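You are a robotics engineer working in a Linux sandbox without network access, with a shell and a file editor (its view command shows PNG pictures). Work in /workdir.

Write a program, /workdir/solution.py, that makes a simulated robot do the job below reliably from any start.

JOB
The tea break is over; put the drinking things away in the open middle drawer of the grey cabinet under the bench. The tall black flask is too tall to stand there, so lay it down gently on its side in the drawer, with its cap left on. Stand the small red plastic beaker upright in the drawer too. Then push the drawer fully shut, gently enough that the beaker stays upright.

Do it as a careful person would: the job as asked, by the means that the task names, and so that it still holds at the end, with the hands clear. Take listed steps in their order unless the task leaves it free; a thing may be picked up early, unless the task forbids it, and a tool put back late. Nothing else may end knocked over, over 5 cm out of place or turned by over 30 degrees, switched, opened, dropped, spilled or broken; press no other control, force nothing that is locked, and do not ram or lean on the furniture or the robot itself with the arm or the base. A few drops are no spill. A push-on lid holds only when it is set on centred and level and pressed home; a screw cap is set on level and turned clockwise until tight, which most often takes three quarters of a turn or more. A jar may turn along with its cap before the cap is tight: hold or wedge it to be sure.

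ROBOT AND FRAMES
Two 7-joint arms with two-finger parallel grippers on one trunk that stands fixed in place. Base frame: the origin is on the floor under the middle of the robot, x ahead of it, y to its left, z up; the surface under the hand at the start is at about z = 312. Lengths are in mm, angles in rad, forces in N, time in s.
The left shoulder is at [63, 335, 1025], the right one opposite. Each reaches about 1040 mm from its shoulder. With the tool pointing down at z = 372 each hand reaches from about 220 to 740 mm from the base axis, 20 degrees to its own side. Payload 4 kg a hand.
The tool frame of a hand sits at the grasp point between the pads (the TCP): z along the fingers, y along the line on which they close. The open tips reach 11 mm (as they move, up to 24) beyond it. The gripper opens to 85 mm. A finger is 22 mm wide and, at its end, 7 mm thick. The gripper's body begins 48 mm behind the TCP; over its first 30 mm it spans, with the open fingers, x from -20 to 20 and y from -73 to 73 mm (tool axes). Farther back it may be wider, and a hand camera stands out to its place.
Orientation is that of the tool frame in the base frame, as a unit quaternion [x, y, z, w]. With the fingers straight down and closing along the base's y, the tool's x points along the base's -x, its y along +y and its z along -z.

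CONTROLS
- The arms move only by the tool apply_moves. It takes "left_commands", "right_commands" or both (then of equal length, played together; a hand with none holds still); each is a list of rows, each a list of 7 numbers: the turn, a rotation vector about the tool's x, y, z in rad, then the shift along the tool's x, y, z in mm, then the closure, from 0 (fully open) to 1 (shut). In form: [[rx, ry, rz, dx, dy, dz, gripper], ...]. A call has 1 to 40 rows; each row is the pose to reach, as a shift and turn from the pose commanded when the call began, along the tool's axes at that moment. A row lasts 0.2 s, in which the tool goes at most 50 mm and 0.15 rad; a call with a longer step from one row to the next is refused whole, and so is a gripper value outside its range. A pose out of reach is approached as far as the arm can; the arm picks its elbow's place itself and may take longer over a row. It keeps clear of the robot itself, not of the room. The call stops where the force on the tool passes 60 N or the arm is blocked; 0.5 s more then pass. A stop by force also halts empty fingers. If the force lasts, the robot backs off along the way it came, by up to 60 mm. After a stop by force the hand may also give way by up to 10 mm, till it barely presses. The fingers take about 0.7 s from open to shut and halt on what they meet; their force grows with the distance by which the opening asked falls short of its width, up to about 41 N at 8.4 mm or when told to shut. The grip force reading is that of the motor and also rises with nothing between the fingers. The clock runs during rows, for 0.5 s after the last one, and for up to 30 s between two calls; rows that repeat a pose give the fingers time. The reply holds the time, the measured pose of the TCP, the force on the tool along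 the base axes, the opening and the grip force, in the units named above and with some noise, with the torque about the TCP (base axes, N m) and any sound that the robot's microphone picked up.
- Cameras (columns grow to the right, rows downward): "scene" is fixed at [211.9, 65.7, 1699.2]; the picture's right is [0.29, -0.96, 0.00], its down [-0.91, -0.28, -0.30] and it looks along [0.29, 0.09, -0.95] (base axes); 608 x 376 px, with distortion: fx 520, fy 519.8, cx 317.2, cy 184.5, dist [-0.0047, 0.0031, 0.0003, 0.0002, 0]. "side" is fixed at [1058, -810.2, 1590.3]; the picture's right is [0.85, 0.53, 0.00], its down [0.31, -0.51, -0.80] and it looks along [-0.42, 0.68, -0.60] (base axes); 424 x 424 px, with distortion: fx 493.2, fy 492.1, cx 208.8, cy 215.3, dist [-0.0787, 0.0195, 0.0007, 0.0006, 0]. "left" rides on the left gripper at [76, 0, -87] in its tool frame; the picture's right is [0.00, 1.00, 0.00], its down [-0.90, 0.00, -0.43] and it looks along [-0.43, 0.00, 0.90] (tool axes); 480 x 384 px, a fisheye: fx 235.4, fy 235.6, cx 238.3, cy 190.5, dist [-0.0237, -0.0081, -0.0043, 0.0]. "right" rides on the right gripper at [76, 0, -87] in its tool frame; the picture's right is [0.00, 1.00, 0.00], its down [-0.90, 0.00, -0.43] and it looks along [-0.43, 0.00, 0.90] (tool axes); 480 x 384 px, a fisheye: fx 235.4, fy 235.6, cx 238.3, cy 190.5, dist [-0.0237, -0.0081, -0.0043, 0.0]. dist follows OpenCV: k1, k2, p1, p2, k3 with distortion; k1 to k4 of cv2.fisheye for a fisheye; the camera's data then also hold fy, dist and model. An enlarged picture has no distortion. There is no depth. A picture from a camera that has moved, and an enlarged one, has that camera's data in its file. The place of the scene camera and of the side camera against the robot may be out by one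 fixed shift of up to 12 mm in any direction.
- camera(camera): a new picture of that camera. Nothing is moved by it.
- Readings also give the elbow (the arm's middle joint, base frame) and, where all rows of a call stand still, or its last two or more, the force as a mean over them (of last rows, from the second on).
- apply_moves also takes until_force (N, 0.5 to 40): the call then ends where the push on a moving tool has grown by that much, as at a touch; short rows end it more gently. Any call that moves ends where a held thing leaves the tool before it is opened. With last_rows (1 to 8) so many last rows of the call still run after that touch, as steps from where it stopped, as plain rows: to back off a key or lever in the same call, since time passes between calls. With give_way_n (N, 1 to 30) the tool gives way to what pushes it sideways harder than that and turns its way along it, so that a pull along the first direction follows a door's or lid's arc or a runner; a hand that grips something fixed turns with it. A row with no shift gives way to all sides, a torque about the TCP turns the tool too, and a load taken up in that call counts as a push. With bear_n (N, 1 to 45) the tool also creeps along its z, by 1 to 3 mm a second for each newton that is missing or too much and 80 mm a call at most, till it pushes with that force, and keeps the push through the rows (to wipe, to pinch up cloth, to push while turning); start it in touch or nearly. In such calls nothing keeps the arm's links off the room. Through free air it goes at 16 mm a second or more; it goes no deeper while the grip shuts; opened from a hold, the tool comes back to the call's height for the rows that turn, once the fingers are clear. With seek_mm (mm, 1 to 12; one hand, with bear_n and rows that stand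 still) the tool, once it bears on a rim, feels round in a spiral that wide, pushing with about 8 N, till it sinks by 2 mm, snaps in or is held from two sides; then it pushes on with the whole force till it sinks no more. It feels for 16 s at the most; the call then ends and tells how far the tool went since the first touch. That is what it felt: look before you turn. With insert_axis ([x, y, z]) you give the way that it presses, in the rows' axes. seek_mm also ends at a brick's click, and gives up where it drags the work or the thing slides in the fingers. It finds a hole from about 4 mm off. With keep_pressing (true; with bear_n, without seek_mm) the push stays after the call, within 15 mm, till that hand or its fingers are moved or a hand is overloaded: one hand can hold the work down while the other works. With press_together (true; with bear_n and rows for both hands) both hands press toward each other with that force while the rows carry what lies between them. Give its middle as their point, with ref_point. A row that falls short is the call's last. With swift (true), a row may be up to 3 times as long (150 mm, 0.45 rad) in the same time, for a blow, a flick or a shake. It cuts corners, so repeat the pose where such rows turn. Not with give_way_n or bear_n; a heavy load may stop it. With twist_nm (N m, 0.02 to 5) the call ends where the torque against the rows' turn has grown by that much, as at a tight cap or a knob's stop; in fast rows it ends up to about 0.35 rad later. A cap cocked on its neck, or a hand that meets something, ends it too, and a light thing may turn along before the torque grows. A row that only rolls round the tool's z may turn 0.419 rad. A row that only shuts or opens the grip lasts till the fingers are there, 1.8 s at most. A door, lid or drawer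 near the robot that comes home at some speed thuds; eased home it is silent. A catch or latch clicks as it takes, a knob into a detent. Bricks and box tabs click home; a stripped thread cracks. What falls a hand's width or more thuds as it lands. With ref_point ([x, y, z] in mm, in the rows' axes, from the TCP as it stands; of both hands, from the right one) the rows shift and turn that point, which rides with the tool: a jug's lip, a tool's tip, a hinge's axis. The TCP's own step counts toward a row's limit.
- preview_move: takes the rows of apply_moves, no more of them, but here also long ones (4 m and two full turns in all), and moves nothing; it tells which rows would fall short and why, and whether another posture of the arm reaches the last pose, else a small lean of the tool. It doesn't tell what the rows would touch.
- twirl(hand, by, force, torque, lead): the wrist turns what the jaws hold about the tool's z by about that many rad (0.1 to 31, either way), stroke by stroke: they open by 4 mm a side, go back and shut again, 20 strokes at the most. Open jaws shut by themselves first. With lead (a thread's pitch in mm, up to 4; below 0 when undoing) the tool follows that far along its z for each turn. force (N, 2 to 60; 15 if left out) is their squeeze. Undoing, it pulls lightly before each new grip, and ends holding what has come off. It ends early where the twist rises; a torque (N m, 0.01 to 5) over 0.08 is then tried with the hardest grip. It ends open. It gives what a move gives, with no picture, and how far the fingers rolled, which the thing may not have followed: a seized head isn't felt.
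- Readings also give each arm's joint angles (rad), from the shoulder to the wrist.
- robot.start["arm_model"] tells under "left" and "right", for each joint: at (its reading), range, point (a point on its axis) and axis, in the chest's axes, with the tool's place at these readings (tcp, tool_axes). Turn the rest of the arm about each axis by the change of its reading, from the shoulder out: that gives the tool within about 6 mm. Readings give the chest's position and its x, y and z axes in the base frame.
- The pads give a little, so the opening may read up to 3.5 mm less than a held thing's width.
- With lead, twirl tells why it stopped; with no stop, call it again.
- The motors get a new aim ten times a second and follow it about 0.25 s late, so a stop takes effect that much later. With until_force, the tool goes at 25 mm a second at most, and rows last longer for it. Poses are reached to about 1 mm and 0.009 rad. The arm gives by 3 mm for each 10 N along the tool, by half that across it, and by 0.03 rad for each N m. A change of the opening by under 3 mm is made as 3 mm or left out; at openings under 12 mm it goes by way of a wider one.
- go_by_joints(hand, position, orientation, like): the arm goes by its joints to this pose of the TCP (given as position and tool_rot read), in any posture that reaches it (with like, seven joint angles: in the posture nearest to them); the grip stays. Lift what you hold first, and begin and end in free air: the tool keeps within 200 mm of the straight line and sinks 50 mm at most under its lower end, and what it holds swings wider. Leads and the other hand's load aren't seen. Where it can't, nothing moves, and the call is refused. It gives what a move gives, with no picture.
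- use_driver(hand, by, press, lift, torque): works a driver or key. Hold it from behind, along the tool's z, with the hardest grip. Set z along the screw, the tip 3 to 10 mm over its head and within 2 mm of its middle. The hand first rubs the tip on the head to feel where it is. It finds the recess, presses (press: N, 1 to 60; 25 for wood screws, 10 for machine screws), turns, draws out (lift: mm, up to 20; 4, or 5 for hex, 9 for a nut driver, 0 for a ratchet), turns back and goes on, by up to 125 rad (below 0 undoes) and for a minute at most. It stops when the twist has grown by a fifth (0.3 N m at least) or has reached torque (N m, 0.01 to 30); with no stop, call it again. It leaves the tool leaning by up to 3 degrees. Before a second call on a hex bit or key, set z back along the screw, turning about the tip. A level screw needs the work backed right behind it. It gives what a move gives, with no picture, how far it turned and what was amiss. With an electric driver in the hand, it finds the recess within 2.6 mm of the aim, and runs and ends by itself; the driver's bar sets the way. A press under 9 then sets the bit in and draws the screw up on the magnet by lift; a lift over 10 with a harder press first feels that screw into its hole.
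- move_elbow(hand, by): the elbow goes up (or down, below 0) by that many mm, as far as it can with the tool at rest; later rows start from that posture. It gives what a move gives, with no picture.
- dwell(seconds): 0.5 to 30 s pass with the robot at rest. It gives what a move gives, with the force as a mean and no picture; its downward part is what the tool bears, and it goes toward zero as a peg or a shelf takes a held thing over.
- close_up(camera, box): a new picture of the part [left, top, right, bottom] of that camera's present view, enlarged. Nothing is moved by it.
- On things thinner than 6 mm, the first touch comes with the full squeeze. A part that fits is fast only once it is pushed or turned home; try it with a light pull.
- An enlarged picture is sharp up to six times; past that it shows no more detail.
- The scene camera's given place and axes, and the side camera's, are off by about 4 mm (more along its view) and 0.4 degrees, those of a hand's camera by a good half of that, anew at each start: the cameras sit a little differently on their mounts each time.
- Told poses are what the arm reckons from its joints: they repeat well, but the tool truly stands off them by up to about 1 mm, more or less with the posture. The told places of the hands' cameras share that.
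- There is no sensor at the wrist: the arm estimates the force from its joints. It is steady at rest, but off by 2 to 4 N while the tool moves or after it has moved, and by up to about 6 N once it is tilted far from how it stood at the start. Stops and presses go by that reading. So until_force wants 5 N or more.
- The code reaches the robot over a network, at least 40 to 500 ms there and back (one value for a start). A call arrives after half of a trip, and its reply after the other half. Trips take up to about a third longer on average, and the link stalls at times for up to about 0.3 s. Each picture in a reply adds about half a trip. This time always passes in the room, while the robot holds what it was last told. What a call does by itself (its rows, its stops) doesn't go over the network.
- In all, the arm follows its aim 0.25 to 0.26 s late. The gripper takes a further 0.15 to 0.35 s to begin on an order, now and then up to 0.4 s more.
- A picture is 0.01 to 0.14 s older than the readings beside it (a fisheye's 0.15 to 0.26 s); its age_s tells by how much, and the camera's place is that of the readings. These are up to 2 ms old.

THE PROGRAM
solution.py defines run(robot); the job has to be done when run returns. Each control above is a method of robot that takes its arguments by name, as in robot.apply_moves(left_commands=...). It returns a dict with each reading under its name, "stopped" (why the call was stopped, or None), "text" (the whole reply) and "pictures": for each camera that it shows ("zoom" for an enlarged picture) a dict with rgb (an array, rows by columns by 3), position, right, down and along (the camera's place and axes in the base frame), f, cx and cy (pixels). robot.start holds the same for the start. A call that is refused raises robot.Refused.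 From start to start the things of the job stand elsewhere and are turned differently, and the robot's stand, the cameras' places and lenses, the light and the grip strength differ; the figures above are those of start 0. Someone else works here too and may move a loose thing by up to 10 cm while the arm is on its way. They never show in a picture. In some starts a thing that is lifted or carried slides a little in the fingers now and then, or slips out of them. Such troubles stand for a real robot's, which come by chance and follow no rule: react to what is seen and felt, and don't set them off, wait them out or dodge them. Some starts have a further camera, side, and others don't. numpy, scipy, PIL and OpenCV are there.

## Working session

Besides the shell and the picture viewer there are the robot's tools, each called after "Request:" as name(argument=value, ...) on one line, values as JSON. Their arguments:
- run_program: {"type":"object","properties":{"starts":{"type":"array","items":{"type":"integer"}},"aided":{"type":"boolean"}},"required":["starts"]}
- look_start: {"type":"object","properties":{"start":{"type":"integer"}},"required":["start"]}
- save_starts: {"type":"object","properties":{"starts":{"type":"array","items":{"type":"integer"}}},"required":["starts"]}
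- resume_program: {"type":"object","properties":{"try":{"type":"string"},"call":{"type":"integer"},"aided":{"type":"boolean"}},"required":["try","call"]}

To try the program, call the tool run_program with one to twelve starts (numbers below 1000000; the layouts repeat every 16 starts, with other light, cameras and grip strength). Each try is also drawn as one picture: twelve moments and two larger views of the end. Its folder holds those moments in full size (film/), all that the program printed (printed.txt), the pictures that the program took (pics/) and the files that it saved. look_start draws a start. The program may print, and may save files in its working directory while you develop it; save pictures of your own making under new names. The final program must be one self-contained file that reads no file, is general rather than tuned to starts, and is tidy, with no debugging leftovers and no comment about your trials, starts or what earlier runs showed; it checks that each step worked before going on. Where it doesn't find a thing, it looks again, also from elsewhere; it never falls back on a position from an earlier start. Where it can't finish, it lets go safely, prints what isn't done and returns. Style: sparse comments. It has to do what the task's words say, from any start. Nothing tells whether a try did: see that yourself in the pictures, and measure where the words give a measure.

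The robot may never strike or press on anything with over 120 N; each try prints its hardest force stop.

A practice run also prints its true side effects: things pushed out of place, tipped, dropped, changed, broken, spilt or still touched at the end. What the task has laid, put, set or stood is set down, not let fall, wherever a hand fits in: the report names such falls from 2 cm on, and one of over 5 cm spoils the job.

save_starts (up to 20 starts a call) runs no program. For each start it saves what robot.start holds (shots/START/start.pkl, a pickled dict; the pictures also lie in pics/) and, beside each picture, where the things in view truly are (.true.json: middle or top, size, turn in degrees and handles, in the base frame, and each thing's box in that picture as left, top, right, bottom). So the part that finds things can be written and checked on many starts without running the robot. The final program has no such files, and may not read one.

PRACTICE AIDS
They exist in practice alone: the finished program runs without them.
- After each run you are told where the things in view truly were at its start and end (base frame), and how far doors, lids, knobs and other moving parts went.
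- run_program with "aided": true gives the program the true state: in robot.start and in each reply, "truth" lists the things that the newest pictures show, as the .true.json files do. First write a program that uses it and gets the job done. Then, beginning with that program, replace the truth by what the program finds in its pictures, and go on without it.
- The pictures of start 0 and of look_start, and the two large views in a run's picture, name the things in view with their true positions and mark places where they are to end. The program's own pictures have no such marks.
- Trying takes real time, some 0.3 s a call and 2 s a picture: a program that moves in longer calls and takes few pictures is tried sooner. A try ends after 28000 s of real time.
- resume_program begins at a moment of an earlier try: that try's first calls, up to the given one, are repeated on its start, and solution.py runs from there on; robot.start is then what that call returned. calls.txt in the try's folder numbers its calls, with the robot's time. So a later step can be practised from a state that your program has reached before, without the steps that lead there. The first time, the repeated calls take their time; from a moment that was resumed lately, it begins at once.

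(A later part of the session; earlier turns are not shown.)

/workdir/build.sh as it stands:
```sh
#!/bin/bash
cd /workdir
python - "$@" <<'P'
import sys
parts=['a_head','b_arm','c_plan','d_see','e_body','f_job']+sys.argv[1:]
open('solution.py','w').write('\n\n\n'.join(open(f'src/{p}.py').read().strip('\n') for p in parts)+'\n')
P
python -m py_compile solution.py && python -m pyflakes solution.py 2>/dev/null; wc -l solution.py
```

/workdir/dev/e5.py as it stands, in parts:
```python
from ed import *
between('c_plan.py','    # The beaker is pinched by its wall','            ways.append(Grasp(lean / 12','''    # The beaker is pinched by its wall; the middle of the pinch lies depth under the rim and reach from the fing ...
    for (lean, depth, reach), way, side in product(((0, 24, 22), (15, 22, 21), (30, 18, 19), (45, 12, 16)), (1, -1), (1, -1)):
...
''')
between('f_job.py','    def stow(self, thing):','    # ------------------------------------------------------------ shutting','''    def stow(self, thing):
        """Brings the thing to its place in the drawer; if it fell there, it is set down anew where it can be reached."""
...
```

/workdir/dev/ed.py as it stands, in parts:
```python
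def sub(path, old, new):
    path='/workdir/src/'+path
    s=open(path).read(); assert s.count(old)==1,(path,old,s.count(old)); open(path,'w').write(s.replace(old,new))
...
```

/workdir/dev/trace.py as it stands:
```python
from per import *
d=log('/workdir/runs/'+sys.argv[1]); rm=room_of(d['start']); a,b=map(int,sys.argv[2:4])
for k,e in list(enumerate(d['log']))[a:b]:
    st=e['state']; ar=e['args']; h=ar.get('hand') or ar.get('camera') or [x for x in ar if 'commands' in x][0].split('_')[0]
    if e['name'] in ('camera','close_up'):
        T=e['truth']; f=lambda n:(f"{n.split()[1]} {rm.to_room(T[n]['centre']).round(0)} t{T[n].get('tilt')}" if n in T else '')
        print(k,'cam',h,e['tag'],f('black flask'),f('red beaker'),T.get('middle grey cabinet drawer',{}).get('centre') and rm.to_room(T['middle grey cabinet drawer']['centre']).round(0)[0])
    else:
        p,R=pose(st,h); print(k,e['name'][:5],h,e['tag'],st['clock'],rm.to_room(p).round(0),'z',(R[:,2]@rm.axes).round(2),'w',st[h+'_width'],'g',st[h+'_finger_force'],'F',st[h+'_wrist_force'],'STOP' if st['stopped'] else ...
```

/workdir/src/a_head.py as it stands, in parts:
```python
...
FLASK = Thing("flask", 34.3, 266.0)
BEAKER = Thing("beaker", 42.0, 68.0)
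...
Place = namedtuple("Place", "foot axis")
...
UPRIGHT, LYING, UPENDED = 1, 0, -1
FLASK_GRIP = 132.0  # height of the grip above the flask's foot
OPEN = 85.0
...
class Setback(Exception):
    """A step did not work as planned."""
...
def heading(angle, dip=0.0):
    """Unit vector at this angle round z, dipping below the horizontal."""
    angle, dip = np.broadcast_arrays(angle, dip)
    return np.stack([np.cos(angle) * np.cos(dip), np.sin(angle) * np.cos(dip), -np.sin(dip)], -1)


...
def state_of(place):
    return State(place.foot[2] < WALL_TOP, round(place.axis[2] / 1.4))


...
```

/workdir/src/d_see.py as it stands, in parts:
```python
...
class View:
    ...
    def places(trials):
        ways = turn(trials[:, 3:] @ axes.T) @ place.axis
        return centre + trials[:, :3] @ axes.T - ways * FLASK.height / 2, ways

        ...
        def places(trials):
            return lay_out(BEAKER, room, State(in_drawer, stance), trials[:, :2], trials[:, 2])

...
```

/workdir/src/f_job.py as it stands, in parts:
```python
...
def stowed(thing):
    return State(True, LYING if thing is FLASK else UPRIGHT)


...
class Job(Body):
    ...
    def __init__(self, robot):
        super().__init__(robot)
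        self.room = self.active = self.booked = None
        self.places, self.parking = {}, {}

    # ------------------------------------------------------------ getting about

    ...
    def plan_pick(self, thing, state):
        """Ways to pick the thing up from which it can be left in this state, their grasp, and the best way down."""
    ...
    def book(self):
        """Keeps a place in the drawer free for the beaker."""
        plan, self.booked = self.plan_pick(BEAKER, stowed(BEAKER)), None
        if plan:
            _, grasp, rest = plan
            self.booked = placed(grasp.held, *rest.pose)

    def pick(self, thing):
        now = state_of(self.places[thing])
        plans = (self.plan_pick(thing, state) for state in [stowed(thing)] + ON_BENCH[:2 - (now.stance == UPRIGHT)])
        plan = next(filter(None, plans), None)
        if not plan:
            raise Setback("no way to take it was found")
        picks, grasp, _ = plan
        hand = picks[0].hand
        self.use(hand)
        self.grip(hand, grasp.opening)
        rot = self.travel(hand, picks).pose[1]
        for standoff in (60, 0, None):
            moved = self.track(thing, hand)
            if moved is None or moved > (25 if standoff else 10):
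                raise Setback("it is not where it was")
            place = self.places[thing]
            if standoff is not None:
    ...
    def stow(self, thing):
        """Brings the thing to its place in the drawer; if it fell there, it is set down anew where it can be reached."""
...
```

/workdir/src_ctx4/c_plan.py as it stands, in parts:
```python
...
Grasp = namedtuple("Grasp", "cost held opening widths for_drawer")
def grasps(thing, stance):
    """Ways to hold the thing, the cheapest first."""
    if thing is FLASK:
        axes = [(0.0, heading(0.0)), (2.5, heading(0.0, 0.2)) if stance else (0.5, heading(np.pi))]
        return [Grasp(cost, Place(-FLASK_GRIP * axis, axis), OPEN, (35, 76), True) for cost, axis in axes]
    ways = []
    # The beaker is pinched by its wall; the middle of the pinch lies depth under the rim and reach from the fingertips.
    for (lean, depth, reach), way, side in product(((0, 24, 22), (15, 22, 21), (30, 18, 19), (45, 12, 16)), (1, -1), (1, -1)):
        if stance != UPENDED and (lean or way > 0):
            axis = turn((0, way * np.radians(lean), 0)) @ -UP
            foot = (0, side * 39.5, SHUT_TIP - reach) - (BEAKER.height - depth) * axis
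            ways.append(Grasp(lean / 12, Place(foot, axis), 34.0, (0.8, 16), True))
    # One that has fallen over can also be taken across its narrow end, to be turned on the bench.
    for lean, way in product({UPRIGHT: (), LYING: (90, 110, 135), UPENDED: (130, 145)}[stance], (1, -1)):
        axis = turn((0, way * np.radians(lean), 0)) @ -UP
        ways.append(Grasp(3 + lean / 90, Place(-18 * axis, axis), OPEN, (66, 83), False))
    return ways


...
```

Request:
run_program(starts=[64,65,66,67,71,72,73,74], aided=true)

```text
start 64: the program ran to its end; ended at 476 s after 279 calls; force stops 0; side effects: none; picture: runs/022_start64/film.png
truly, at the start (base frame, mm): black flask middle [491.0, 274.0, 911.0], turned -171.0 degrees; middle grey cabinet drawer inside top [568.0, -26.0, 312.0], turned -45.0 degrees; red beaker middle [668.0, 242.0, 814.0], turned 37.0 degrees; middle grey cabinet drawer middle [522.0, -72.0, 348.0], slid to 400.0 (shut 0.0, open 455.0); flask cap middle [491.0, 274.0, 1035.0], turned -171.0 degrees; ribbed case lid middle [710.0, 539.0, 791.0], turned -48.0 degrees; ribbed case lid middle [796.0, 436.0, 806.0], turned 54.0 degrees
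truly, at the end (base frame, mm): black flask middle [848.0, 165.0, 346.0], turned 135.0 degrees; red beaker middle [724.0, 246.0, 346.0], turned -40.0 degrees; middle grey cabinet drawer middle [805.0, 211.0, 348.0], slid to -0.0 (shut 0.0, open 455.0); top grey cabinet drawer middle [808.0, 214.0, 503.0], slid to 0.0 (shut 0.0, open 455.0); ribbed case lid middle [484.0, 723.0, 869.0], turned 45.0 degrees; card case middle [484.0, 723.0, 866.0], turned 45.0 degrees; ribbed case lid middle [483.0, 725.0, 844.0], turned 49.0 degrees; card case middle [483.0, 725.0, 841.0], turned 49.0 degrees; ribbed case lid middle [435.0, 814.0, 844.0], turned 37.0 degrees; ribbed case lid middle [486.0, 726.0, 819.0], turned 45.0 degrees
truly, parts that move: middle grey cabinet drawer slides from 0 (shut) to 455 (open) mm: 400 at the start, 0 to 400 on the way, -0 at the end; top grey cabinet drawer slides from 0 (shut) to 455 (open) mm: 0 at the start, 0 to 0 on the way, 0 at the end; bottom grey cabinet drawer slides from 0 (shut) to 455 (open) mm: 0 at the start, 0 to 0 on the way, 0 at the end
  83 put/travel/grip 134.4 None thud
DROP flask drawer [-141.  -84.  346.] tilt 90 yaw 84.0
The flask needs another go: rig drop.
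The flask needs another go: it is not where it was.
The flask needs another go: it slid in the fingers.
The beaker needs another go: it is not where it was.
The flask and the beaker are in the drawer, and the drawer is shut.

start 65: the program ran to its end; ended at 315 s after 136 calls; force stops 0; side effects: flask was dropped, not set down; picture: runs/022_start65/film.png
truly, at the start (base frame, mm): black flask middle [605.0, 165.0, 911.0], turned 78.0 degrees; middle grey cabinet drawer inside top [568.0, -26.0, 312.0], turned -45.0 degrees; red beaker middle [726.0, 313.0, 814.0], turned -155.0 degrees; middle grey cabinet drawer middle [522.0, -72.0, 348.0], slid to 400.0 (shut 0.0, open 455.0); flask cap middle [605.0, 165.0, 1035.0], turned 78.0 degrees; ribbed case lid middle [710.0, 539.0, 791.0], turned -48.0 degrees; ribbed case lid middle [585.0, 671.0, 844.0], turned 63.0 degrees
truly, at the end (base frame, mm): black flask middle [972.0, 287.0, 346.0], turned -11.0 degrees; red beaker middle [721.0, 244.0, 346.0], turned 114.0 degrees; middle grey cabinet drawer middle [805.0, 211.0, 348.0], slid to -0.0 (shut 0.0, open 455.0); top grey cabinet drawer middle [808.0, 214.0, 503.0], slid to -0.0 (shut 0.0, open 455.0); ribbed case lid middle [484.0, 723.0, 869.0], turned 45.0 degrees; ribbed case lid middle [483.0, 725.0, 844.0], turned 49.0 degrees
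truly, parts that move: middle grey cabinet drawer slides from 0 (shut) to 455 (open) mm: 400 at the start, 0 to 400 on the way, -0 at the end; top grey cabinet drawer slides from 0 (shut) to 455 (open) mm: -0 at the start, -0 to -0 on the way, -0 at the end; bottom grey cabinet drawer slides from 0 (shut) to 455 (open) mm: 0 at the start, 0 to 0 on the way, 0 at the end
  49 put/travel/grip 109.2 None thud, thud
DROP flask way [-29. -69. 346.] tilt 90 yaw -56.0
The flask needs another go: rig drop.
The flask and the beaker are in the drawer, and the drawer is shut.

start 66: the program ran to its end; ended at 530 s after 249 calls; force stops 0; side effects: none; picture: runs/022_start66/film.png
truly, at the start (base frame, mm): black flask middle [529.0, 307.0, 911.0], turned -123.0 degrees; middle grey cabinet drawer inside top [603.0, -62.0, 312.0], turned -45.0 degrees; red beaker middle [801.0, 210.0, 814.0], turned -89.0 degrees; middle grey cabinet drawer middle [558.0, -107.0, 348.0], slid to 400.0 (shut 0.0, open 455.0); flask cap middle [529.0, 307.0, 1035.0], turned -123.0 degrees; ribbed case lid middle [621.0, 635.0, 844.0], turned 63.0 degrees; ribbed case lid middle [520.0, 687.0, 869.0], turned 45.0 degrees
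truly, at the end (base frame, mm): black flask middle [795.0, 221.0, 346.0], turned 135.0 degrees; red beaker middle [877.0, 99.0, 346.0], turned -129.0 degrees; middle grey cabinet drawer middle [841.0, 176.0, 348.0], slid to -0.0 (shut 0.0, open 455.0); flask cap middle [707.0, 133.0, 346.0], turned 135.0 degrees; top grey cabinet drawer middle [843.0, 179.0, 503.0], slid to -0.0 (shut 0.0, open 455.0); ribbed case lid middle [520.0, 687.0, 869.0], turned 45.0 degrees; card case middle [520.0, 687.0, 866.0], turned 45.0 degrees; ribbed case lid middle [518.0, 690.0, 844.0], turned 49.0 degrees; card case middle [518.0, 690.0, 841.0], turned 49.0 degrees; ribbed case lid middle [471.0, 778.0, 844.0], turned 37.0 degrees
truly, parts that move: middle grey cabinet drawer slides from 0 (shut) to 455 (open) mm: 400 at the start, 0 to 404.2 on the way, -0 at the end; top grey cabinet drawer slides from 0 (shut) to 455 (open) mm: 0 at the start, 0 to 0 on the way, -0 at the end; bottom grey cabinet drawer slides from 0 (shut) to 455 (open) mm: 0 at the start, 0 to 0 on the way, 0 at the end
The flask needs another go: it slid in the fingers.
  77 put/travel/grip 152.7 None thud
DROP flask way [-30.  67. 914.] tilt 9 yaw -181.0
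The flask needs another go: rig drop.
  81 back_off 159.3 None thud, thud, thud
  182 put/travel 368.2 stopped in row 10 (left hand): the held thing left the tool; the commanded pose is now the measured one None
The beaker needs another go: it slipped out of the fingers.
The flask and the beaker are in the drawer, and the drawer is shut.

start 67: the program ran to its end; ended at 307 s after 170 calls; force stops 0; side effects: flask was dropped, not set down; picture: runs/022_start67/film.png
truly, at the start (base frame, mm): black flask middle [707.0, 235.0, 911.0], turned 13.0 degrees; middle grey cabinet drawer inside top [639.0, -26.0, 312.0], turned -45.0 degrees; red beaker middle [643.0, 401.0, 814.0], turned 145.0 degrees; middle grey cabinet drawer middle [593.0, -72.0, 348.0], slid to 400.0 (shut 0.0, open 455.0); flask cap middle [707.0, 235.0, 1035.0], turned 13.0 degrees
truly, at the end (base frame, mm): black flask middle [1049.0, -1778.0, 34.0], turned 58.0 degrees; middle grey cabinet drawer inside top [639.0, -26.0, 312.0], turned -45.0 degrees; red beaker middle [643.0, 401.0, 814.0], turned 145.0 degrees; middle grey cabinet drawer middle [593.0, -72.0, 348.0], slid to 400.0 (shut 0.0, open 455.0); ribbed case lid middle [555.0, 723.0, 869.0], turned 45.0 degrees; card case middle [555.0, 723.0, 866.0], turned 45.0 degrees; ribbed case lid middle [656.0, 671.0, 844.0], turned 63.0 degrees; ribbed case lid middle [553.0, 725.0, 844.0], turned 49.0 degrees; card case middle [656.0, 671.0, 841.0], turned 63.0 degrees; card case middle [553.0, 725.0, 841.0], turned 49.0 degrees; ribbed case lid middle [656.0, 674.0, 819.0], turned 59.0 degrees; ribbed case lid middle [557.0, 726.0, 819.0], turned 45.0 degrees
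truly, parts that move: middle grey cabinet drawer slides from 0 (shut) to 455 (open) mm: 400 at the start, 400 to 400 on the way, 400 at the end
DROP flask bench [133. 145. 953.] tilt 74 yaw -17.0
The flask needs another go: rig drop.
  53 find/use/travel/go_by_joints 88.0 None thud, thud, thud, thud
The flask needs another go: no way to take it was found.
Not done: laying the flask in the drawer, standing the beaker in the drawer, shutting the drawer (the flask was not found).

start 71: the program ran to its end; ended at 454 s after 236 calls; force stops 0; side effects: none; picture: runs/022_start71/film.png
truly, at the start (base frame, mm): black flask middle [455.0, 336.0, 911.0], turned 167.0 degrees; middle grey cabinet drawer inside top [639.0, -97.0, 312.0], turned -45.0 degrees; red beaker middle [725.0, 210.0, 814.0], turned 142.0 degrees; middle grey cabinet drawer middle [593.0, -142.0, 348.0], slid to 400.0 (shut 0.0, open 455.0); flask cap middle [455.0, 336.0, 1035.0], turned 167.0 degrees
truly, at the end (base frame, mm): black flask middle [911.0, 87.0, 346.0], turned 135.0 degrees; red beaker middle [795.0, 172.0, 346.0], turned 166.0 degrees; middle grey cabinet drawer middle [876.0, 141.0, 348.0], slid to -0.0 (shut 0.0, open 455.0); top grey cabinet drawer middle [879.0, 144.0, 503.0], slid to -0.0 (shut 0.0, open 455.0); ribbed case lid middle [555.0, 652.0, 869.0], turned 45.0 degrees; card case middle [555.0, 652.0, 866.0], turned 45.0 degrees; ribbed case lid middle [506.0, 743.0, 844.0], turned 37.0 degrees; ribbed case lid middle [553.0, 654.0, 844.0], turned 49.0 degrees; card case middle [553.0, 654.0, 841.0], turned 49.0 degrees
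truly, parts that move: middle grey cabinet drawer slides from 0 (shut) to 455 (open) mm: 400 at the start, 0 to 400 on the way, -0 at the end; top grey cabinet drawer slides from 0 (shut) to 455 (open) mm: 0 at the start, 0 to 0 on the way, -0 at the end; bottom grey cabinet drawer slides from 0 (shut) to 455 (open) mm: 0 at the start, 0 to 0 on the way, 0 at the end
  75 put/travel/grip 129.0 None thud
DROP flask drawer [-169.  -84.  346.] tilt 90 yaw 91.0
The flask needs another go: rig drop.
  102 pick 177.5 stopped in row 7 (right hand): the held thing left the tool; the commanded pose is now the measured one None
The flask needs another go: it slipped out of the fingers.
The flask and the beaker are in the drawer, and the drawer is shut.

start 72: the program ran to its end; ended at 182 s after 86 calls; force stops 0; side effects: red beaker tipped; flask was dropped, not set down; picture: runs/022_start72/film.png
truly, at the start (base frame, mm): black flask middle [499.0, 270.0, 911.0], turned 30.0 degrees; middle grey cabinet drawer inside top [674.0, -132.0, 312.0], turned -45.0 degrees; red beaker middle [735.0, 106.0, 814.0], turned -15.0 degrees; middle grey cabinet drawer middle [629.0, -177.0, 348.0], slid to 400.0 (shut 0.0, open 455.0); flask cap middle [499.0, 270.0, 1035.0], turned 30.0 degrees
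truly, at the end (base frame, mm): black flask middle [910.0, 145.0, 814.0], turned 21.0 degrees; middle grey cabinet drawer inside top [674.0, -132.0, 312.0], turned -45.0 degrees; red beaker middle [811.0, -235.0, 42.0], turned -64.0 degrees; middle grey cabinet drawer middle [629.0, -177.0, 348.0], slid to 400.0 (shut 0.0, open 455.0)
truly, parts that move: middle grey cabinet drawer slides from 0 (shut) to 455 (open) mm: 400 at the start, 400 to 400 on the way, 400 at the end
  42 put/travel/grip 85.6 None thud, thud, thud, thud
  43 put/travel 88.3 None thud, thud
DROP flask way [227.  29. 814.] tilt 90 yaw -24.0
The flask needs another go: rig drop.
The flask needs another go: no way to take it was found.
The flask needs another go: no way to take it was found.
The flask needs another go: no way to take it was found.
The flask needs another go: no way to take it was found.
The flask needs another go: no way to take it was found.
The flask needs another go: no way to take it was found.
The flask needs another go: no way to take it was found.
The flask needs another go: no way to take it was found.
The flask needs another go: no way to take it was found.
Not done: laying the flask in the drawer, standing the beaker in the drawer, shutting the drawer (the flask could not be put in the drawer).

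start 73: the program ran to its end; ended at 425 s after 211 calls; force stops 0; side effects: none; picture: runs/022_start73/film.png
truly, at the start (base frame, mm): black flask middle [441.0, 393.0, 911.0], turned -118.0 degrees; middle grey cabinet drawer inside top [603.0, -61.0, 312.0], turned -45.0 degrees; red beaker middle [695.0, 224.0, 814.0], turned -78.0 degrees; middle grey cabinet drawer middle [558.0, -107.0, 348.0], slid to 400.0 (shut 0.0, open 455.0); flask cap middle [441.0, 393.0, 1035.0], turned -118.0 degrees
truly, at the end (base frame, mm): black flask middle [883.0, 137.0, 346.0], turned -45.0 degrees; red beaker middle [717.0, 168.0, 346.0], turned -140.0 degrees; middle grey cabinet drawer middle [840.0, 176.0, 348.0], slid to -0.0 (shut 0.0, open 455.0); flask cap middle [795.0, 49.0, 346.0], turned -45.0 degrees; top grey cabinet drawer middle [843.0, 179.0, 503.0], slid to 0.0 (shut 0.0, open 455.0); ribbed case lid middle [519.0, 688.0, 869.0], turned 45.0 degrees; card case middle [519.0, 688.0, 866.0], turned 45.0 degrees; ribbed case lid middle [518.0, 690.0, 844.0], turned 49.0 degrees; ribbed case lid middle [470.0, 778.0, 844.0], turned 37.0 degrees; card case middle [518.0, 690.0, 841.0], turned 49.0 degrees; ribbed case lid middle [521.0, 691.0, 819.0], turned 45.0 degrees
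truly, parts that move: middle grey cabinet drawer slides from 0 (shut) to 455 (open) mm: 400 at the start, 0 to 400.9 on the way, -0 at the end; top grey cabinet drawer slides from 0 (shut) to 455 (open) mm: 0 at the start, 0 to 0 on the way, 0 at the end; bottom grey cabinet drawer slides from 0 (shut) to 455 (open) mm: 0 at the start, 0 to 0 on the way, 0 at the end
  50 put/travel/grip 94.3 None thud
  51 put/travel 97.1 None thud, thud
DROP flask way [-200.  -71.  346.] tilt 90 yaw -81.0
The flask needs another go: rig drop.
The beaker needs another go: it is not where it was.
The flask and the beaker are in the drawer, and the drawer is shut.

start 74: the program ran to its end; ended at 156 s after 85 calls; force stops 0; side effects: none; picture: runs/022_start74/film.png
truly, at the start (base frame, mm): black flask middle [499.0, 252.0, 911.0], turned -12.0 degrees; middle grey cabinet drawer inside top [639.0, -97.0, 312.0], turned -45.0 degrees; red beaker middle [664.0, 379.0, 814.0], turned 92.0 degrees; middle grey cabinet drawer middle [593.0, -142.0, 348.0], slid to 400.0 (shut 0.0, open 455.0); flask cap middle [499.0, 252.0, 1035.0], turned -12.0 degrees; ribbed case lid middle [656.0, 600.0, 844.0], turned 63.0 degrees
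truly, at the end (base frame, mm): black flask middle [671.0, 310.0, 814.0], turned 122.0 degrees; middle grey cabinet drawer inside top [639.0, -97.0, 312.0], turned -45.0 degrees; red beaker middle [709.0, 431.0, 814.0], turned 96.0 degrees; middle grey cabinet drawer middle [593.0, -142.0, 348.0], slid to 400.0 (shut 0.0, open 455.0)
truly, parts that move: middle grey cabinet drawer slides from 0 (shut) to 455 (open) mm: 400 at the start, 400 to 400 on the way, 400 at the end
DROP flask bench [ 99. 326. 909.] tilt 27 yaw -56.0
The flask needs another go: rig drop.
The flask needs another go: no way to take it was found.
The flask needs another go: no way to take it was found.
The flask needs another go: no way to take it was found.
The flask needs another go: no way to take it was found.
The flask needs another go: no way to take it was found.
The flask needs another go: no way to take it was found.
The flask needs another go: no way to take it was found.
The flask needs another go: no way to take it was found.
The flask needs another go: no way to take it was found.
Not done: laying the flask in the drawer, standing the beaker in the drawer, shutting the drawer (the flask could not be put in the drawer).
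```

```bash
cd /workdir; grep -l "flask.*slipped" runs/*/printed.txt; echo; for r in runs/01[4-9]* runs/02[0-2]*; do n=$(grep -c "flask.*slid" $r/printed.txt); m=$(grep -c "beaker.*slipped" $r/printed.txt); [ "$n$m" != "00" ] && echo -n "$(basename $r):f$n,b$m  "; done; echo; ls runs | wc -l; cd dev; python trace.py 022_start71 92 108 | cut -c1-180
```

```text
runs/022_start71/printed.txt

014_start46:f1,b0  014_start47:f1,b0  014_start48:f1,b0  014_start49:f1,b0  014_start50:f1,b0  014_start51:f1,b0  017_start66:f0,b1  017_start67:f0,b1  018_start77:f2,b1  018_start79:f1,b0  019_start82:f0,b2  019_start84:f1,b0  020_start41:f3,b0  020_start42:f1,b0  020_start66:f0,b1  020_start69:f1,b0  020_start82:f0,b2  021_start41:f1,b0  021_start42:f1,b0  021_start68:f1,b0  021_start70:f1,b0  021_start75:f1,b0  021_start79:f1,b0  022_start64:f1,b0  022_start66:f1,b1  
98
92 cam scene pick/check_way/track flask [-171.  -83.  346.] t90 beaker [142. 156. 814.] t0 -200.0
93 apply right pick 166.4 [-171.  -74.  405.] z [-0.   -0.17 -0.99] w 85.1 g 0.0 F [-0.4, 0.2, -1.6]  
94 cam right pick/track flask [-171.  -83.  346.] t90 beaker [142. 156. 814.] t0 -200.0
95 cam scene pick/check_way/track flask [-171.  -83.  346.] t90 beaker [142. 156. 814.] t0 -200.0
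96 cam left pick/check_way/track flask [-171.  -83.  346.] t90 beaker [142. 156. 814.] t0 -200.0
97 cam left pick/check_way/track flask [-171.  -83.  346.] t90 beaker [142. 156. 814.] t0 -200.0
98 cam scene pick/check_way/track flask [-171.  -83.  346.] t90 beaker [142. 156. 814.] t0 -200.0
99 apply right pick 172.7 [-169.  -85.  347.] z [ 0.01 -0.17 -0.99] w 85.1 g 0.1 F [0.1, -1.4, -0.5]  
100 cam right pick/track flask [-171.  -83.  346.] t90 beaker [142. 156. 814.] t0 -200.0
101 apply right pick/grip 175.4 [-169.  -85.  347.] z [ 0.01 -0.17 -0.99] w 66.0 g 38.3 F [0.8, -1.3, 0.2]  
102 apply right pick 177.5 [-170.  -84.  412.] z [ 0.01 -0.17 -0.98] w 0.0 g 13.2 F [-0.9, 1.3, -1.8] STOP 
103 apply right back_off 180.1 [-171.  -61.  539.] z [ 0.01 -0.17 -0.99] w 0.0 g 30.8 F [-0.4, -1.3, -2.5]  
104 cam scene find flask [-173.  -87.  346.] t90 beaker [142. 156. 814.] t0 -200.0
105 cam right find flask [-173.  -87.  346.] t90 beaker [142. 156. 814.] t0 -200.0
106 cam left find flask [-173.  -87.  346.] t90 beaker [142. 156. 814.] t0 -200.0
107 cam side find flask [-173.  -87.  346.] t90 beaker [142. 156. 814.] t0 -200.0
```

```bash
cd /workdir/dev; python - <<'P'
from ed import *
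sub('c_plan.py','''        axes = [(0.0, heading(0.0)), (2.5, heading(0.0, 0.2)) if stance else (0.5, heading(np.pi))]
        return [Grasp(cost, Place(-FLASK_GRIP * axis, axis), OPEN, (35, 76), True) for cost, axis in axes]
''','''        ways = [(0.0, 0.0, 0.0), (2.5, 0.0, 0.2)]
        if stance == LYING:
            ways = [(5 * abs(lean), way, lean) for lean in (0.0, -0.35, 0.35, -0.7, 0.7) for way in (0.0, np.pi)]
        axes = [(cost, heading(way, lean)) for cost, way, lean in ways]
        return [Grasp(cost, Place(-FLASK_GRIP * axis, axis), OPEN, (35, 76), True) for cost, axis in axes]
''')
sub('f_job.py','''        plan, self.booked = self.plan_pick(BEAKER, stowed(BEAKER)), None
        if plan:
''','''        self.booked = None
        plan = not state_of(self.places[BEAKER]).in_drawer and self.plan_pick(BEAKER, stowed(BEAKER))
        if plan:
''')
sub('f_job.py','''        if not plan:
            raise Setback("no way to take it was found")
''','''        if not plan:
            if thing is FLASK and now.stance == LYING and not state_of(self.places[BEAKER]).in_drawer:
                self.stow(BEAKER)  # it may be in the way
            raise Setback("no way to take it was found")
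''')
P
(python t_cover.py f 0 0 16 > /tmp/c1.txt &  python t_cover.py f 1 0 12 > /tmp/c2.txt; wait); cat /tmp/c1.txt; echo; cat /tmp/c2.txt
```

```text
64 [ 49. 330.] 112 NONE 8s
65 [102. 179.] 9 (1, 0) left grasp 0.0 cost 1.9 0s
66 [111.  21.] 145 (1, 0) left grasp 0.0 cost 3.8 3s
67 [145. 265.] 220 (1, 0) left grasp 0.0 cost 1.7 0s
68 [126. 145.] 22 (1, 0) left grasp 0.0 cost 1.6 0s
69 [139.  69.] 302 (1, 0) left grasp 1.8 cost 5.5 2s
70 [114.  74.] 2 NONE 8s
71 [187.  77.] 77 (1, 0) left grasp 0.0 cost 5.5 2s
72 [ 25. 226.] 330 (1, 0) right grasp 1.8 cost 4.2 4s
73 [152.  63.] 276 (1, 0) left grasp 0.0 cost 3.3 1s
75 [95. 90.] 248 (1, 0) right grasp 0.0 cost 2.6 1s
79 [21. 70.] 151 NONE 8s
64 [135. 339.] 278 (1, 0) left grasp 0.0 cost 1.8 0s
65 [120.  -1.] 175 (1, 0) left grasp 0.0 cost 1.9 0s
66 [121. 268.] 106 (1, 0) left grasp 0.0 cost 1.7 0s
67 [ 50. 337.] 144 (1, 0) left grasp 0.0 cost 1.9 1s

64 [-239.  -11.] 48 (1, 0) right grasp 0.0 cost 2.0 1s
65 [-118.   10.] 99 (1, 0) right grasp 0.0 cost 2.9 2s
66 [-180.    3.] 270 (1, 0) right grasp 0.0 cost 2.2 1s
67 [-191.  -54.] 2 (1, 0) right grasp 0.0 cost 2.6 1s
68 [-143.   73.] 346 (1, 0) right grasp 0.0 cost 3.0 1s
69 [-228.   10.] 70 (1, 0) right grasp 0.0 cost 2.2 1s
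70 [-218.  -19.] 239 (1, 0) right grasp 0.0 cost 2.3 1s
71 [-197.  -32.] 39 (1, 0) right grasp 0.0 cost 2.1 1s
72 [-235.  -45.] 207 (1, 0) right grasp 0.0 cost 2.0 1s
73 [-303.   -3.] 76 (1, 0) right grasp 0.0 cost 3.2 1s
75 [-175.  -84.] 347 (1, 0) right grasp 0.0 cost 2.1 1s
79 [-147.   46.] 187 (1, 0) left grasp 0.0 cost 2.1 1s
```

```bash
cd /workdir; ./build.sh z_log
```

```text
1471 solution.py
```

Request:
run_program(starts=[100,101,102,103,104,105,106,107,108,109,110,111], aided=true)

```text
start 100: the program ran to its end; ended at 299 s after 152 calls; force stops 0; side effects: none; picture: runs/023_start100/film.png
truly, at the start (base frame, mm): black flask middle [544.0, 248.0, 911.0], turned 6.0 degrees; middle grey cabinet drawer inside top [603.0, -61.0, 312.0], turned -45.0 degrees; red beaker middle [681.0, 213.0, 814.0], turned -132.0 degrees; middle grey cabinet drawer middle [558.0, -107.0, 348.0], slid to 400.0 (shut 0.0, open 455.0); flask cap middle [544.0, 248.0, 1035.0], turned 6.0 degrees
truly, at the end (base frame, mm): black flask middle [891.0, 120.0, 346.0], turned -45.0 degrees; red beaker middle [719.0, 174.0, 346.0], turned 161.0 degrees; middle grey cabinet drawer middle [840.0, 176.0, 348.0], slid to -0.0 (shut 0.0, open 455.0); top grey cabinet drawer middle [843.0, 179.0, 503.0], slid to 0.0 (shut 0.0, open 455.0); ribbed case lid middle [519.0, 688.0, 869.0], turned 45.0 degrees; card case middle [519.0, 688.0, 866.0], turned 45.0 degrees; ribbed case lid middle [518.0, 690.0, 844.0], turned 49.0 degrees; card case middle [518.0, 690.0, 841.0], turned 49.0 degrees; ribbed case lid middle [470.0, 778.0, 844.0], turned 37.0 degrees
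truly, parts that move: middle grey cabinet drawer slides from 0 (shut) to 455 (open) mm: 400 at the start, 0 to 400 on the way, -0 at the end; top grey cabinet drawer slides from 0 (shut) to 455 (open) mm: 0 at the start, 0 to 0 on the way, 0 at the end; bottom grey cabinet drawer slides from 0 (shut) to 455 (open) mm: 0 at the start, 0 to 0 on the way, 0 at the end
The flask and the beaker are in the drawer, and the drawer is shut.

start 101: the program ran to its end; ended at 300 s after 149 calls; force stops 0; side effects: none; picture: runs/023_start101/film.png
truly, at the start (base frame, mm): black flask middle [634.0, 324.0, 911.0], turned 157.0 degrees; middle grey cabinet drawer inside top [674.0, -62.0, 312.0], turned -45.0 degrees; red beaker middle [682.0, 141.0, 814.0], turned 135.0 degrees; middle grey cabinet drawer middle [628.0, -107.0, 348.0], slid to 400.0 (shut 0.0, open 455.0); ribbed case lid middle [404.0, 806.0, 791.0], turned -39.0 degrees; ribbed case lid middle [590.0, 687.0, 869.0], turned 45.0 degrees; card case middle [590.0, 687.0, 866.0], turned 45.0 degrees; ribbed case lid middle [541.0, 778.0, 844.0], turned 37.0 degrees; ribbed case lid middle [589.0, 690.0, 844.0], turned 49.0 degrees; card case middle [541.0, 778.0, 841.0], turned 37.0 degrees; card case middle [589.0, 690.0, 841.0], turned 49.0 degrees; ribbed case lid middle [544.0, 778.0, 819.0], turned 39.0 degrees; ribbed case lid middle [592.0, 690.0, 819.0], turned 45.0 degrees; card case middle [544.0, 778.0, 816.0], turned 39.0 degrees; card case middle [592.0, 690.0, 816.0], turned 45.0 degrees; ribbed case lid middle [545.0, 780.0, 794.0], turned 38.0 degrees
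truly, at the end (base frame, mm): black flask middle [948.0, 127.0, 346.0], turned 135.0 degrees; red beaker middle [785.0, 174.0, 346.0], turned 79.0 degrees; middle grey cabinet drawer middle [911.0, 176.0, 348.0], slid to -0.0 (shut 0.0, open 455.0); top grey cabinet drawer middle [914.0, 179.0, 503.0], slid to 0.0 (shut 0.0, open 455.0); ribbed case lid middle [590.0, 687.0, 869.0], turned 45.0 degrees
truly, parts that move: middle grey cabinet drawer slides from 0 (shut) to 455 (open) mm: 400 at the start, 0 to 400 on the way, -0 at the end; top grey cabinet drawer slides from 0 (shut) to 455 (open) mm: 0 at the start, 0 to 0 on the way, 0 at the end; bottom grey cabinet drawer slides from 0 (shut) to 455 (open) mm: 0 at the start, 0 to 0 on the way, 0 at the end
The flask and the beaker are in the drawer, and the drawer is shut.

start 102: the program ran to its end; ended at 340 s after 161 calls; force stops 0; side effects: none; picture: runs/023_start102/film.png
truly, at the start (base frame, mm): black flask middle [455.0, 372.0, 911.0], turned -143.0 degrees; middle grey cabinet drawer inside top [639.0, -26.0, 312.0], turned -45.0 degrees; red beaker middle [693.0, 314.0, 814.0], turned 121.0 degrees; middle grey cabinet drawer middle [593.0, -71.0, 348.0], slid to 400.0 (shut 0.0, open 455.0); flask cap middle [455.0, 372.0, 1035.0], turned -143.0 degrees
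truly, at the end (base frame, mm): black flask middle [918.0, 159.0, 346.0], turned 135.0 degrees; red beaker middle [758.0, 201.0, 346.0], turned 70.0 degrees; middle grey cabinet drawer middle [876.0, 212.0, 348.0], slid to -0.0 (shut 0.0, open 455.0); top grey cabinet drawer middle [879.0, 214.0, 503.0], slid to 0.0 (shut 0.0, open 455.0); ribbed case lid middle [555.0, 723.0, 869.0], turned 45.0 degrees; card case middle [555.0, 723.0, 866.0], turned 45.0 degrees; ribbed case lid middle [553.0, 725.0, 844.0], turned 49.0 degrees; ribbed case lid middle [506.0, 814.0, 844.0], turned 37.0 degrees; card case middle [553.0, 725.0, 841.0], turned 49.0 degrees; ribbed case lid middle [556.0, 726.0, 819.0], turned 45.0 degrees
truly, parts that move: middle grey cabinet drawer slides from 0 (shut) to 455 (open) mm: 400 at the start, 0 to 400 on the way, -0 at the end; top grey cabinet drawer slides from 0 (shut) to 455 (open) mm: 0 at the start, 0 to 0 on the way, 0 at the end; bottom grey cabinet drawer slides from 0 (shut) to 455 (open) mm: 0 at the start, 0 to 0 on the way, 0 at the end
The beaker needs another go: it is not where it was.
The flask and the beaker are in the drawer, and the drawer is shut.

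start 103: the program ran to its end; ended at 350 s after 153 calls; force stops 0; side effects: none; picture: runs/023_start103/film.png
truly, at the start (base frame, mm): black flask middle [455.0, 336.0, 911.0], turned 167.0 degrees; middle grey cabinet drawer inside top [639.0, -97.0, 312.0], turned -45.0 degrees; red beaker middle [725.0, 210.0, 814.0], turned 142.0 degrees; middle grey cabinet drawer middle [593.0, -142.0, 348.0], slid to 400.0 (shut 0.0, open 455.0); flask cap middle [455.0, 336.0, 1035.0], turned 167.0 degrees; ribbed case lid middle [555.0, 652.0, 869.0], turned 45.0 degrees
truly, at the end (base frame, mm): black flask middle [921.0, 84.0, 346.0], turned 134.0 degrees; red beaker middle [834.0, 215.0, 346.0], turned 154.0 degrees; middle grey cabinet drawer middle [876.0, 141.0, 348.0], slid to -0.0 (shut 0.0, open 455.0); top grey cabinet drawer middle [879.0, 144.0, 503.0], slid to 0.0 (shut 0.0, open 455.0); ribbed case lid middle [555.0, 652.0, 869.0], turned 45.0 degrees; card case middle [555.0, 652.0, 866.0], turned 45.0 degrees; ribbed case lid middle [553.0, 654.0, 844.0], turned 49.0 degrees; ribbed case lid middle [506.0, 743.0, 844.0], turned 37.0 degrees
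truly, parts that move: middle grey cabinet drawer slides from 0 (shut) to 455 (open) mm: 400 at the start, 0 to 400 on the way, -0 at the end; top grey cabinet drawer slides from 0 (shut) to 455 (open) mm: 0 at the start, 0 to 0 on the way, 0 at the end; bottom grey cabinet drawer slides from 0 (shut) to 455 (open) mm: 0 at the start, 0 to 0 on the way, 0 at the end
The flask and the beaker are in the drawer, and the drawer is shut.

start 104: the program ran to its end; ended at 304 s after 151 calls; force stops 0; side effects: none; picture: runs/023_start104/film.png
truly, at the start (base frame, mm): black flask middle [499.0, 270.0, 911.0], turned 30.0 degrees; middle grey cabinet drawer inside top [674.0, -132.0, 312.0], turned -45.0 degrees; red beaker middle [735.0, 106.0, 814.0], turned -15.0 degrees; middle grey cabinet drawer middle [628.0, -178.0, 348.0], slid to 400.0 (shut 0.0, open 455.0); flask cap middle [499.0, 270.0, 1035.0], turned 30.0 degrees; ribbed case lid middle [590.0, 617.0, 869.0], turned 45.0 degrees; ribbed case lid middle [691.0, 565.0, 844.0], turned 63.0 degrees; card case middle [590.0, 617.0, 866.0], turned 45.0 degrees; card case middle [691.0, 565.0, 841.0], turned 63.0 degrees; ribbed case lid middle [589.0, 619.0, 844.0], turned 49.0 degrees
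truly, at the end (base frame, mm): black flask middle [954.0, 54.0, 346.0], turned -45.0 degrees; red beaker middle [791.0, 99.0, 346.0], turned -47.0 degrees; middle grey cabinet drawer middle [911.0, 105.0, 348.0], slid to -0.0 (shut 0.0, open 455.0); top grey cabinet drawer middle [914.0, 108.0, 503.0], slid to 0.0 (shut 0.0, open 455.0); ribbed case lid middle [590.0, 617.0, 869.0], turned 45.0 degrees; card case middle [590.0, 617.0, 866.0], turned 45.0 degrees
truly, parts that move: middle grey cabinet drawer slides from 0 (shut) to 455 (open) mm: 400 at the start, 0 to 400 on the way, -0 at the end; top grey cabinet drawer slides from 0 (shut) to 455 (open) mm: 0 at the start, 0 to 0 on the way, 0 at the end; bottom grey cabinet drawer slides from 0 (shut) to 455 (open) mm: 0 at the start, 0 to 0 on the way, 0 at the end
The flask and the beaker are in the drawer, and the drawer is shut.

start 105: the program ran to its end; ended at 313 s after 145 calls; force stops 0; side effects: none; picture: runs/023_start105/film.png
truly, at the start (base frame, mm): black flask middle [441.0, 393.0, 911.0], turned -118.0 degrees; middle grey cabinet drawer inside top [603.0, -61.0, 312.0], turned -45.0 degrees; red beaker middle [695.0, 224.0, 814.0], turned -78.0 degrees; middle grey cabinet drawer middle [558.0, -107.0, 348.0], slid to 400.0 (shut 0.0, open 455.0); flask cap middle [441.0, 393.0, 1035.0], turned -118.0 degrees
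truly, at the end (base frame, mm): black flask middle [880.0, 127.0, 346.0], turned 135.0 degrees; red beaker middle [760.0, 206.0, 346.0], turned -142.0 degrees; middle grey cabinet drawer middle [840.0, 176.0, 348.0], slid to -0.0 (shut 0.0, open 455.0); top grey cabinet drawer middle [843.0, 179.0, 503.0], slid to 0.0 (shut 0.0, open 455.0); ribbed case lid middle [519.0, 688.0, 869.0], turned 45.0 degrees; card case middle [519.0, 688.0, 866.0], turned 45.0 degrees; ribbed case lid middle [518.0, 690.0, 844.0], turned 49.0 degrees; card case middle [518.0, 690.0, 841.0], turned 49.0 degrees; ribbed case lid middle [470.0, 778.0, 844.0], turned 37.0 degrees
truly, parts that move: middle grey cabinet drawer slides from 0 (shut) to 455 (open) mm: 400 at the start, 0 to 400 on the way, -0 at the end; top grey cabinet drawer slides from 0 (shut) to 455 (open) mm: 0 at the start, 0 to 0 on the way, 0 at the end; bottom grey cabinet drawer slides from 0 (shut) to 455 (open) mm: 0 at the start, 0 to 0 on the way, 0 at the end
The flask and the beaker are in the drawer, and the drawer is shut.

start 106: the program ran to its end; ended at 283 s after 147 calls; force stops 0; side effects: none; picture: runs/023_start106/film.png
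truly, at the start (base frame, mm): black flask middle [499.0, 252.0, 911.0], turned -12.0 degrees; middle grey cabinet drawer inside top [639.0, -97.0, 312.0], turned -45.0 degrees; red beaker middle [664.0, 379.0, 814.0], turned 92.0 degrees; middle grey cabinet drawer middle [593.0, -142.0, 348.0], slid to 400.0 (shut 0.0, open 455.0); flask cap middle [499.0, 252.0, 1035.0], turned -12.0 degrees
truly, at the end (base frame, mm): black flask middle [919.0, 89.0, 346.0], turned -45.0 degrees; red beaker middle [824.0, 227.0, 346.0], turned 38.0 degrees; middle grey cabinet drawer middle [876.0, 141.0, 348.0], slid to -0.0 (shut 0.0, open 455.0); top grey cabinet drawer middle [879.0, 144.0, 503.0], slid to 0.0 (shut 0.0, open 455.0); ribbed case lid middle [555.0, 652.0, 869.0], turned 45.0 degrees; card case middle [555.0, 652.0, 866.0], turned 45.0 degrees; ribbed case lid middle [553.0, 654.0, 844.0], turned 49.0 degrees; ribbed case lid middle [506.0, 743.0, 844.0], turned 37.0 degrees
truly, parts that move: middle grey cabinet drawer slides from 0 (shut) to 455 (open) mm: 400 at the start, 0 to 400 on the way, -0 at the end; top grey cabinet drawer slides from 0 (shut) to 455 (open) mm: 0 at the start, 0 to 0 on the way, 0 at the end; bottom grey cabinet drawer slides from 0 (shut) to 455 (open) mm: 0 at the start, 0 to 0 on the way, 0 at the end
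The flask and the beaker are in the drawer, and the drawer is shut.

start 107: the program ran to its end; ended at 305 s after 149 calls; force stops 0; side effects: none; picture: runs/023_start107/film.png
truly, at the start (base frame, mm): black flask middle [897.0, 1.0, 911.0], turned -29.0 degrees; middle grey cabinet drawer inside top [504.0, -179.0, 312.0], turned -135.0 degrees; red beaker middle [817.0, -154.0, 814.0], turned -83.0 degrees; middle grey cabinet drawer middle [459.0, -133.0, 348.0], slid to 400.0 (shut 0.0, open 455.0); ribbed case lid middle [593.0, -545.0, 831.0], turned -43.0 degrees; card case middle [593.0, -545.0, 828.0], turned -43.0 degrees; finished case crate middle [474.0, -587.0, 865.0], turned -135.0 degrees; ribbed case lid middle [594.0, -544.0, 806.0], turned -45.0 degrees; card case middle [594.0, -544.0, 803.0], turned -45.0 degrees; ribbed case lid middle [528.0, -611.0, 806.0], turned -42.0 degrees; card case middle [528.0, -611.0, 803.0], turned -42.0 degrees
truly, at the end (base frame, mm): black flask middle [692.0, -459.0, 346.0], turned -135.0 degrees; red beaker middle [859.0, -418.0, 346.0], turned -99.0 degrees; middle grey cabinet drawer middle [742.0, -416.0, 348.0], slid to -0.0 (shut 0.0, open 455.0); top grey cabinet drawer middle [744.0, -419.0, 503.0], slid to 0.0 (shut 0.0, open 455.0)
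truly, parts that move: middle grey cabinet drawer slides from 0 (shut) to 455 (open) mm: 400 at the start, 0 to 400 on the way, -0 at the end; top grey cabinet drawer slides from 0 (shut) to 455 (open) mm: 0 at the start, 0 to 0 on the way, 0 at the end; bottom grey cabinet drawer slides from 0 (shut) to 455 (open) mm: 0 at the start, 0 to 0 on the way, 0 at the end
The flask and the beaker are in the drawer, and the drawer is shut.

start 108: the program ran to its end; ended at 315 s after 177 calls; force stops 0; side effects: none; picture: runs/023_start108/film.png
truly, at the start (base frame, mm): black flask middle [486.0, 349.0, 911.0], turned 82.0 degrees; middle grey cabinet drawer inside top [639.0, -97.0, 312.0], turned -45.0 degrees; red beaker middle [622.0, 199.0, 814.0], turned 54.0 degrees; middle grey cabinet drawer middle [593.0, -142.0, 348.0], slid to 400.0 (shut 0.0, open 455.0); flask cap middle [486.0, 349.0, 1035.0], turned 82.0 degrees
truly, at the end (base frame, mm): black flask middle [903.0, 99.0, 346.0], turned -45.0 degrees; red beaker middle [822.0, 225.0, 346.0], turned 17.0 degrees; middle grey cabinet drawer middle [876.0, 141.0, 348.0], slid to -0.0 (shut 0.0, open 455.0); top grey cabinet drawer middle [879.0, 143.0, 503.0], slid to 0.0 (shut 0.0, open 455.0); ribbed case lid middle [555.0, 652.0, 869.0], turned 45.0 degrees
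truly, parts that move: middle grey cabinet drawer slides from 0 (shut) to 455 (open) mm: 400 at the start, 0 to 400 on the way, -0 at the end; top grey cabinet drawer slides from 0 (shut) to 455 (open) mm: 0 at the start, 0 to 0 on the way, 0 at the end; bottom grey cabinet drawer slides from 0 (shut) to 455 (open) mm: 0 at the start, 0 to 0 on the way, 0 at the end
The flask needs another go: it slid in the fingers.
The flask needs another go: it slid in the fingers.
The flask and the beaker are in the drawer, and the drawer is shut.

start 109: the program ran to its end; ended at 329 s after 170 calls; force stops 0; side effects: none; picture: runs/023_start109/film.png
truly, at the start (base frame, mm): black flask middle [636.0, 327.0, 911.0], turned -56.0 degrees; middle grey cabinet drawer inside top [603.0, -62.0, 312.0], turned -45.0 degrees; red beaker middle [726.0, 95.0, 814.0], turned -132.0 degrees; middle grey cabinet drawer middle [558.0, -107.0, 348.0], slid to 400.0 (shut 0.0, open 455.0); ribbed case lid middle [520.0, 687.0, 869.0], turned 45.0 degrees; card case middle [520.0, 687.0, 866.0], turned 45.0 degrees; ribbed case lid middle [471.0, 778.0, 844.0], turned 37.0 degrees; ribbed case lid middle [518.0, 690.0, 844.0], turned 49.0 degrees; card case middle [471.0, 778.0, 841.0], turned 37.0 degrees; card case middle [518.0, 690.0, 841.0], turned 49.0 degrees; ribbed case lid middle [474.0, 778.0, 819.0], turned 39.0 degrees; ribbed case lid middle [521.0, 690.0, 819.0], turned 45.0 degrees; card case middle [474.0, 778.0, 816.0], turned 39.0 degrees; card case middle [521.0, 690.0, 816.0], turned 45.0 degrees; ribbed case lid middle [474.0, 780.0, 794.0], turned 38.0 degrees; ribbed case lid middle [521.0, 689.0, 794.0], turned 48.0 degrees
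truly, at the end (base frame, mm): black flask middle [909.0, 100.0, 346.0], turned -45.0 degrees; red beaker middle [759.0, 210.0, 346.0], turned 177.0 degrees; middle grey cabinet drawer middle [841.0, 176.0, 348.0], slid to -0.0 (shut 0.0, open 455.0); top grey cabinet drawer middle [843.0, 179.0, 503.0], slid to 0.0 (shut 0.0, open 455.0); ribbed case lid middle [520.0, 687.0, 869.0], turned 45.0 degrees; card case middle [520.0, 687.0, 866.0], turned 45.0 degrees; ribbed case lid middle [518.0, 690.0, 844.0], turned 49.0 degrees; card case middle [518.0, 690.0, 841.0], turned 49.0 degrees; ribbed case lid middle [471.0, 778.0, 844.0], turned 37.0 degrees
truly, parts that move: middle grey cabinet drawer slides from 0 (shut) to 455 (open) mm: 400 at the start, 0 to 400 on the way, -0 at the end; top grey cabinet drawer slides from 0 (shut) to 455 (open) mm: 0 at the start, 0 to 0 on the way, 0 at the end; bottom grey cabinet drawer slides from 0 (shut) to 455 (open) mm: 0 at the start, 0 to 0 on the way, 0 at the end
The beaker needs another go: it is not where it was.
The flask and the beaker are in the drawer, and the drawer is shut.

start 110: the program ran to its end; ended at 314 s after 154 calls; force stops 0; side effects: none; picture: runs/023_start110/film.png
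truly, at the start (base frame, mm): black flask middle [377.0, 367.0, 911.0], turned 148.0 degrees; middle grey cabinet drawer inside top [568.0, -26.0, 312.0], turned -45.0 degrees; red beaker middle [717.0, 293.0, 814.0], turned 62.0 degrees; middle grey cabinet drawer middle [522.0, -72.0, 348.0], slid to 400.0 (shut 0.0, open 455.0); flask cap middle [377.0, 367.0, 1035.0], turned 148.0 degrees
truly, at the end (base frame, mm): black flask middle [843.0, 168.0, 346.0], turned 135.0 degrees; red beaker middle [764.0, 286.0, 346.0], turned 66.0 degrees; middle grey cabinet drawer middle [805.0, 211.0, 348.0], slid to -0.0 (shut 0.0, open 455.0); top grey cabinet drawer middle [808.0, 214.0, 503.0], slid to 0.0 (shut 0.0, open 455.0); ribbed case lid middle [484.0, 723.0, 869.0], turned 45.0 degrees; card case middle [484.0, 723.0, 866.0], turned 45.0 degrees; ribbed case lid middle [483.0, 725.0, 844.0], turned 49.0 degrees; card case middle [483.0, 725.0, 841.0], turned 49.0 degrees; ribbed case lid middle [435.0, 814.0, 844.0], turned 37.0 degrees; ribbed case lid middle [486.0, 726.0, 819.0], turned 45.0 degrees; card case middle [435.0, 814.0, 841.0], turned 37.0 degrees
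truly, parts that move: middle grey cabinet drawer slides from 0 (shut) to 455 (open) mm: 400 at the start, 0 to 400 on the way, -0 at the end; top grey cabinet drawer slides from 0 (shut) to 455 (open) mm: 0 at the start, 0 to 0 on the way, 0 at the end; bottom grey cabinet drawer slides from 0 (shut) to 455 (open) mm: 0 at the start, 0 to 0 on the way, 0 at the end
The flask and the beaker are in the drawer, and the drawer is shut.

start 111: the program ran to its end; ended at 308 s after 141 calls; force stops 0; side effects: none; picture: runs/023_start111/film.png
truly, at the start (base frame, mm): black flask middle [268.0, 587.0, 911.0], turned 83.0 degrees; middle grey cabinet drawer inside top [520.0, 433.0, 312.0], turned 0.0 degrees; red beaker middle [492.0, 671.0, 814.0], turned -47.0 degrees; middle grey cabinet drawer middle [520.0, 369.0, 348.0], slid to 400.0 (shut 0.0, open 455.0); flask cap middle [268.0, 587.0, 1035.0], turned 83.0 degrees
truly, at the end (base frame, mm): black flask middle [446.0, 764.0, 346.0], turned 0.0 degrees; red beaker middle [597.0, 796.0, 346.0], turned -55.0 degrees; middle grey cabinet drawer middle [520.0, 769.0, 348.0], slid to -0.0 (shut 0.0, open 455.0); top grey cabinet drawer middle [520.0, 773.0, 503.0], slid to 0.0 (shut 0.0, open 455.0)
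truly, parts that move: middle grey cabinet drawer slides from 0 (shut) to 455 (open) mm: 400 at the start, 0 to 400 on the way, -0 at the end; top grey cabinet drawer slides from 0 (shut) to 455 (open) mm: 0 at the start, 0 to 0 on the way, 0 at the end; bottom grey cabinet drawer slides from 0 (shut) to 455 (open) mm: 0 at the start, 0 to 0 on the way, 0 at the end
The flask and the beaker are in the drawer, and the drawer is shut.
```

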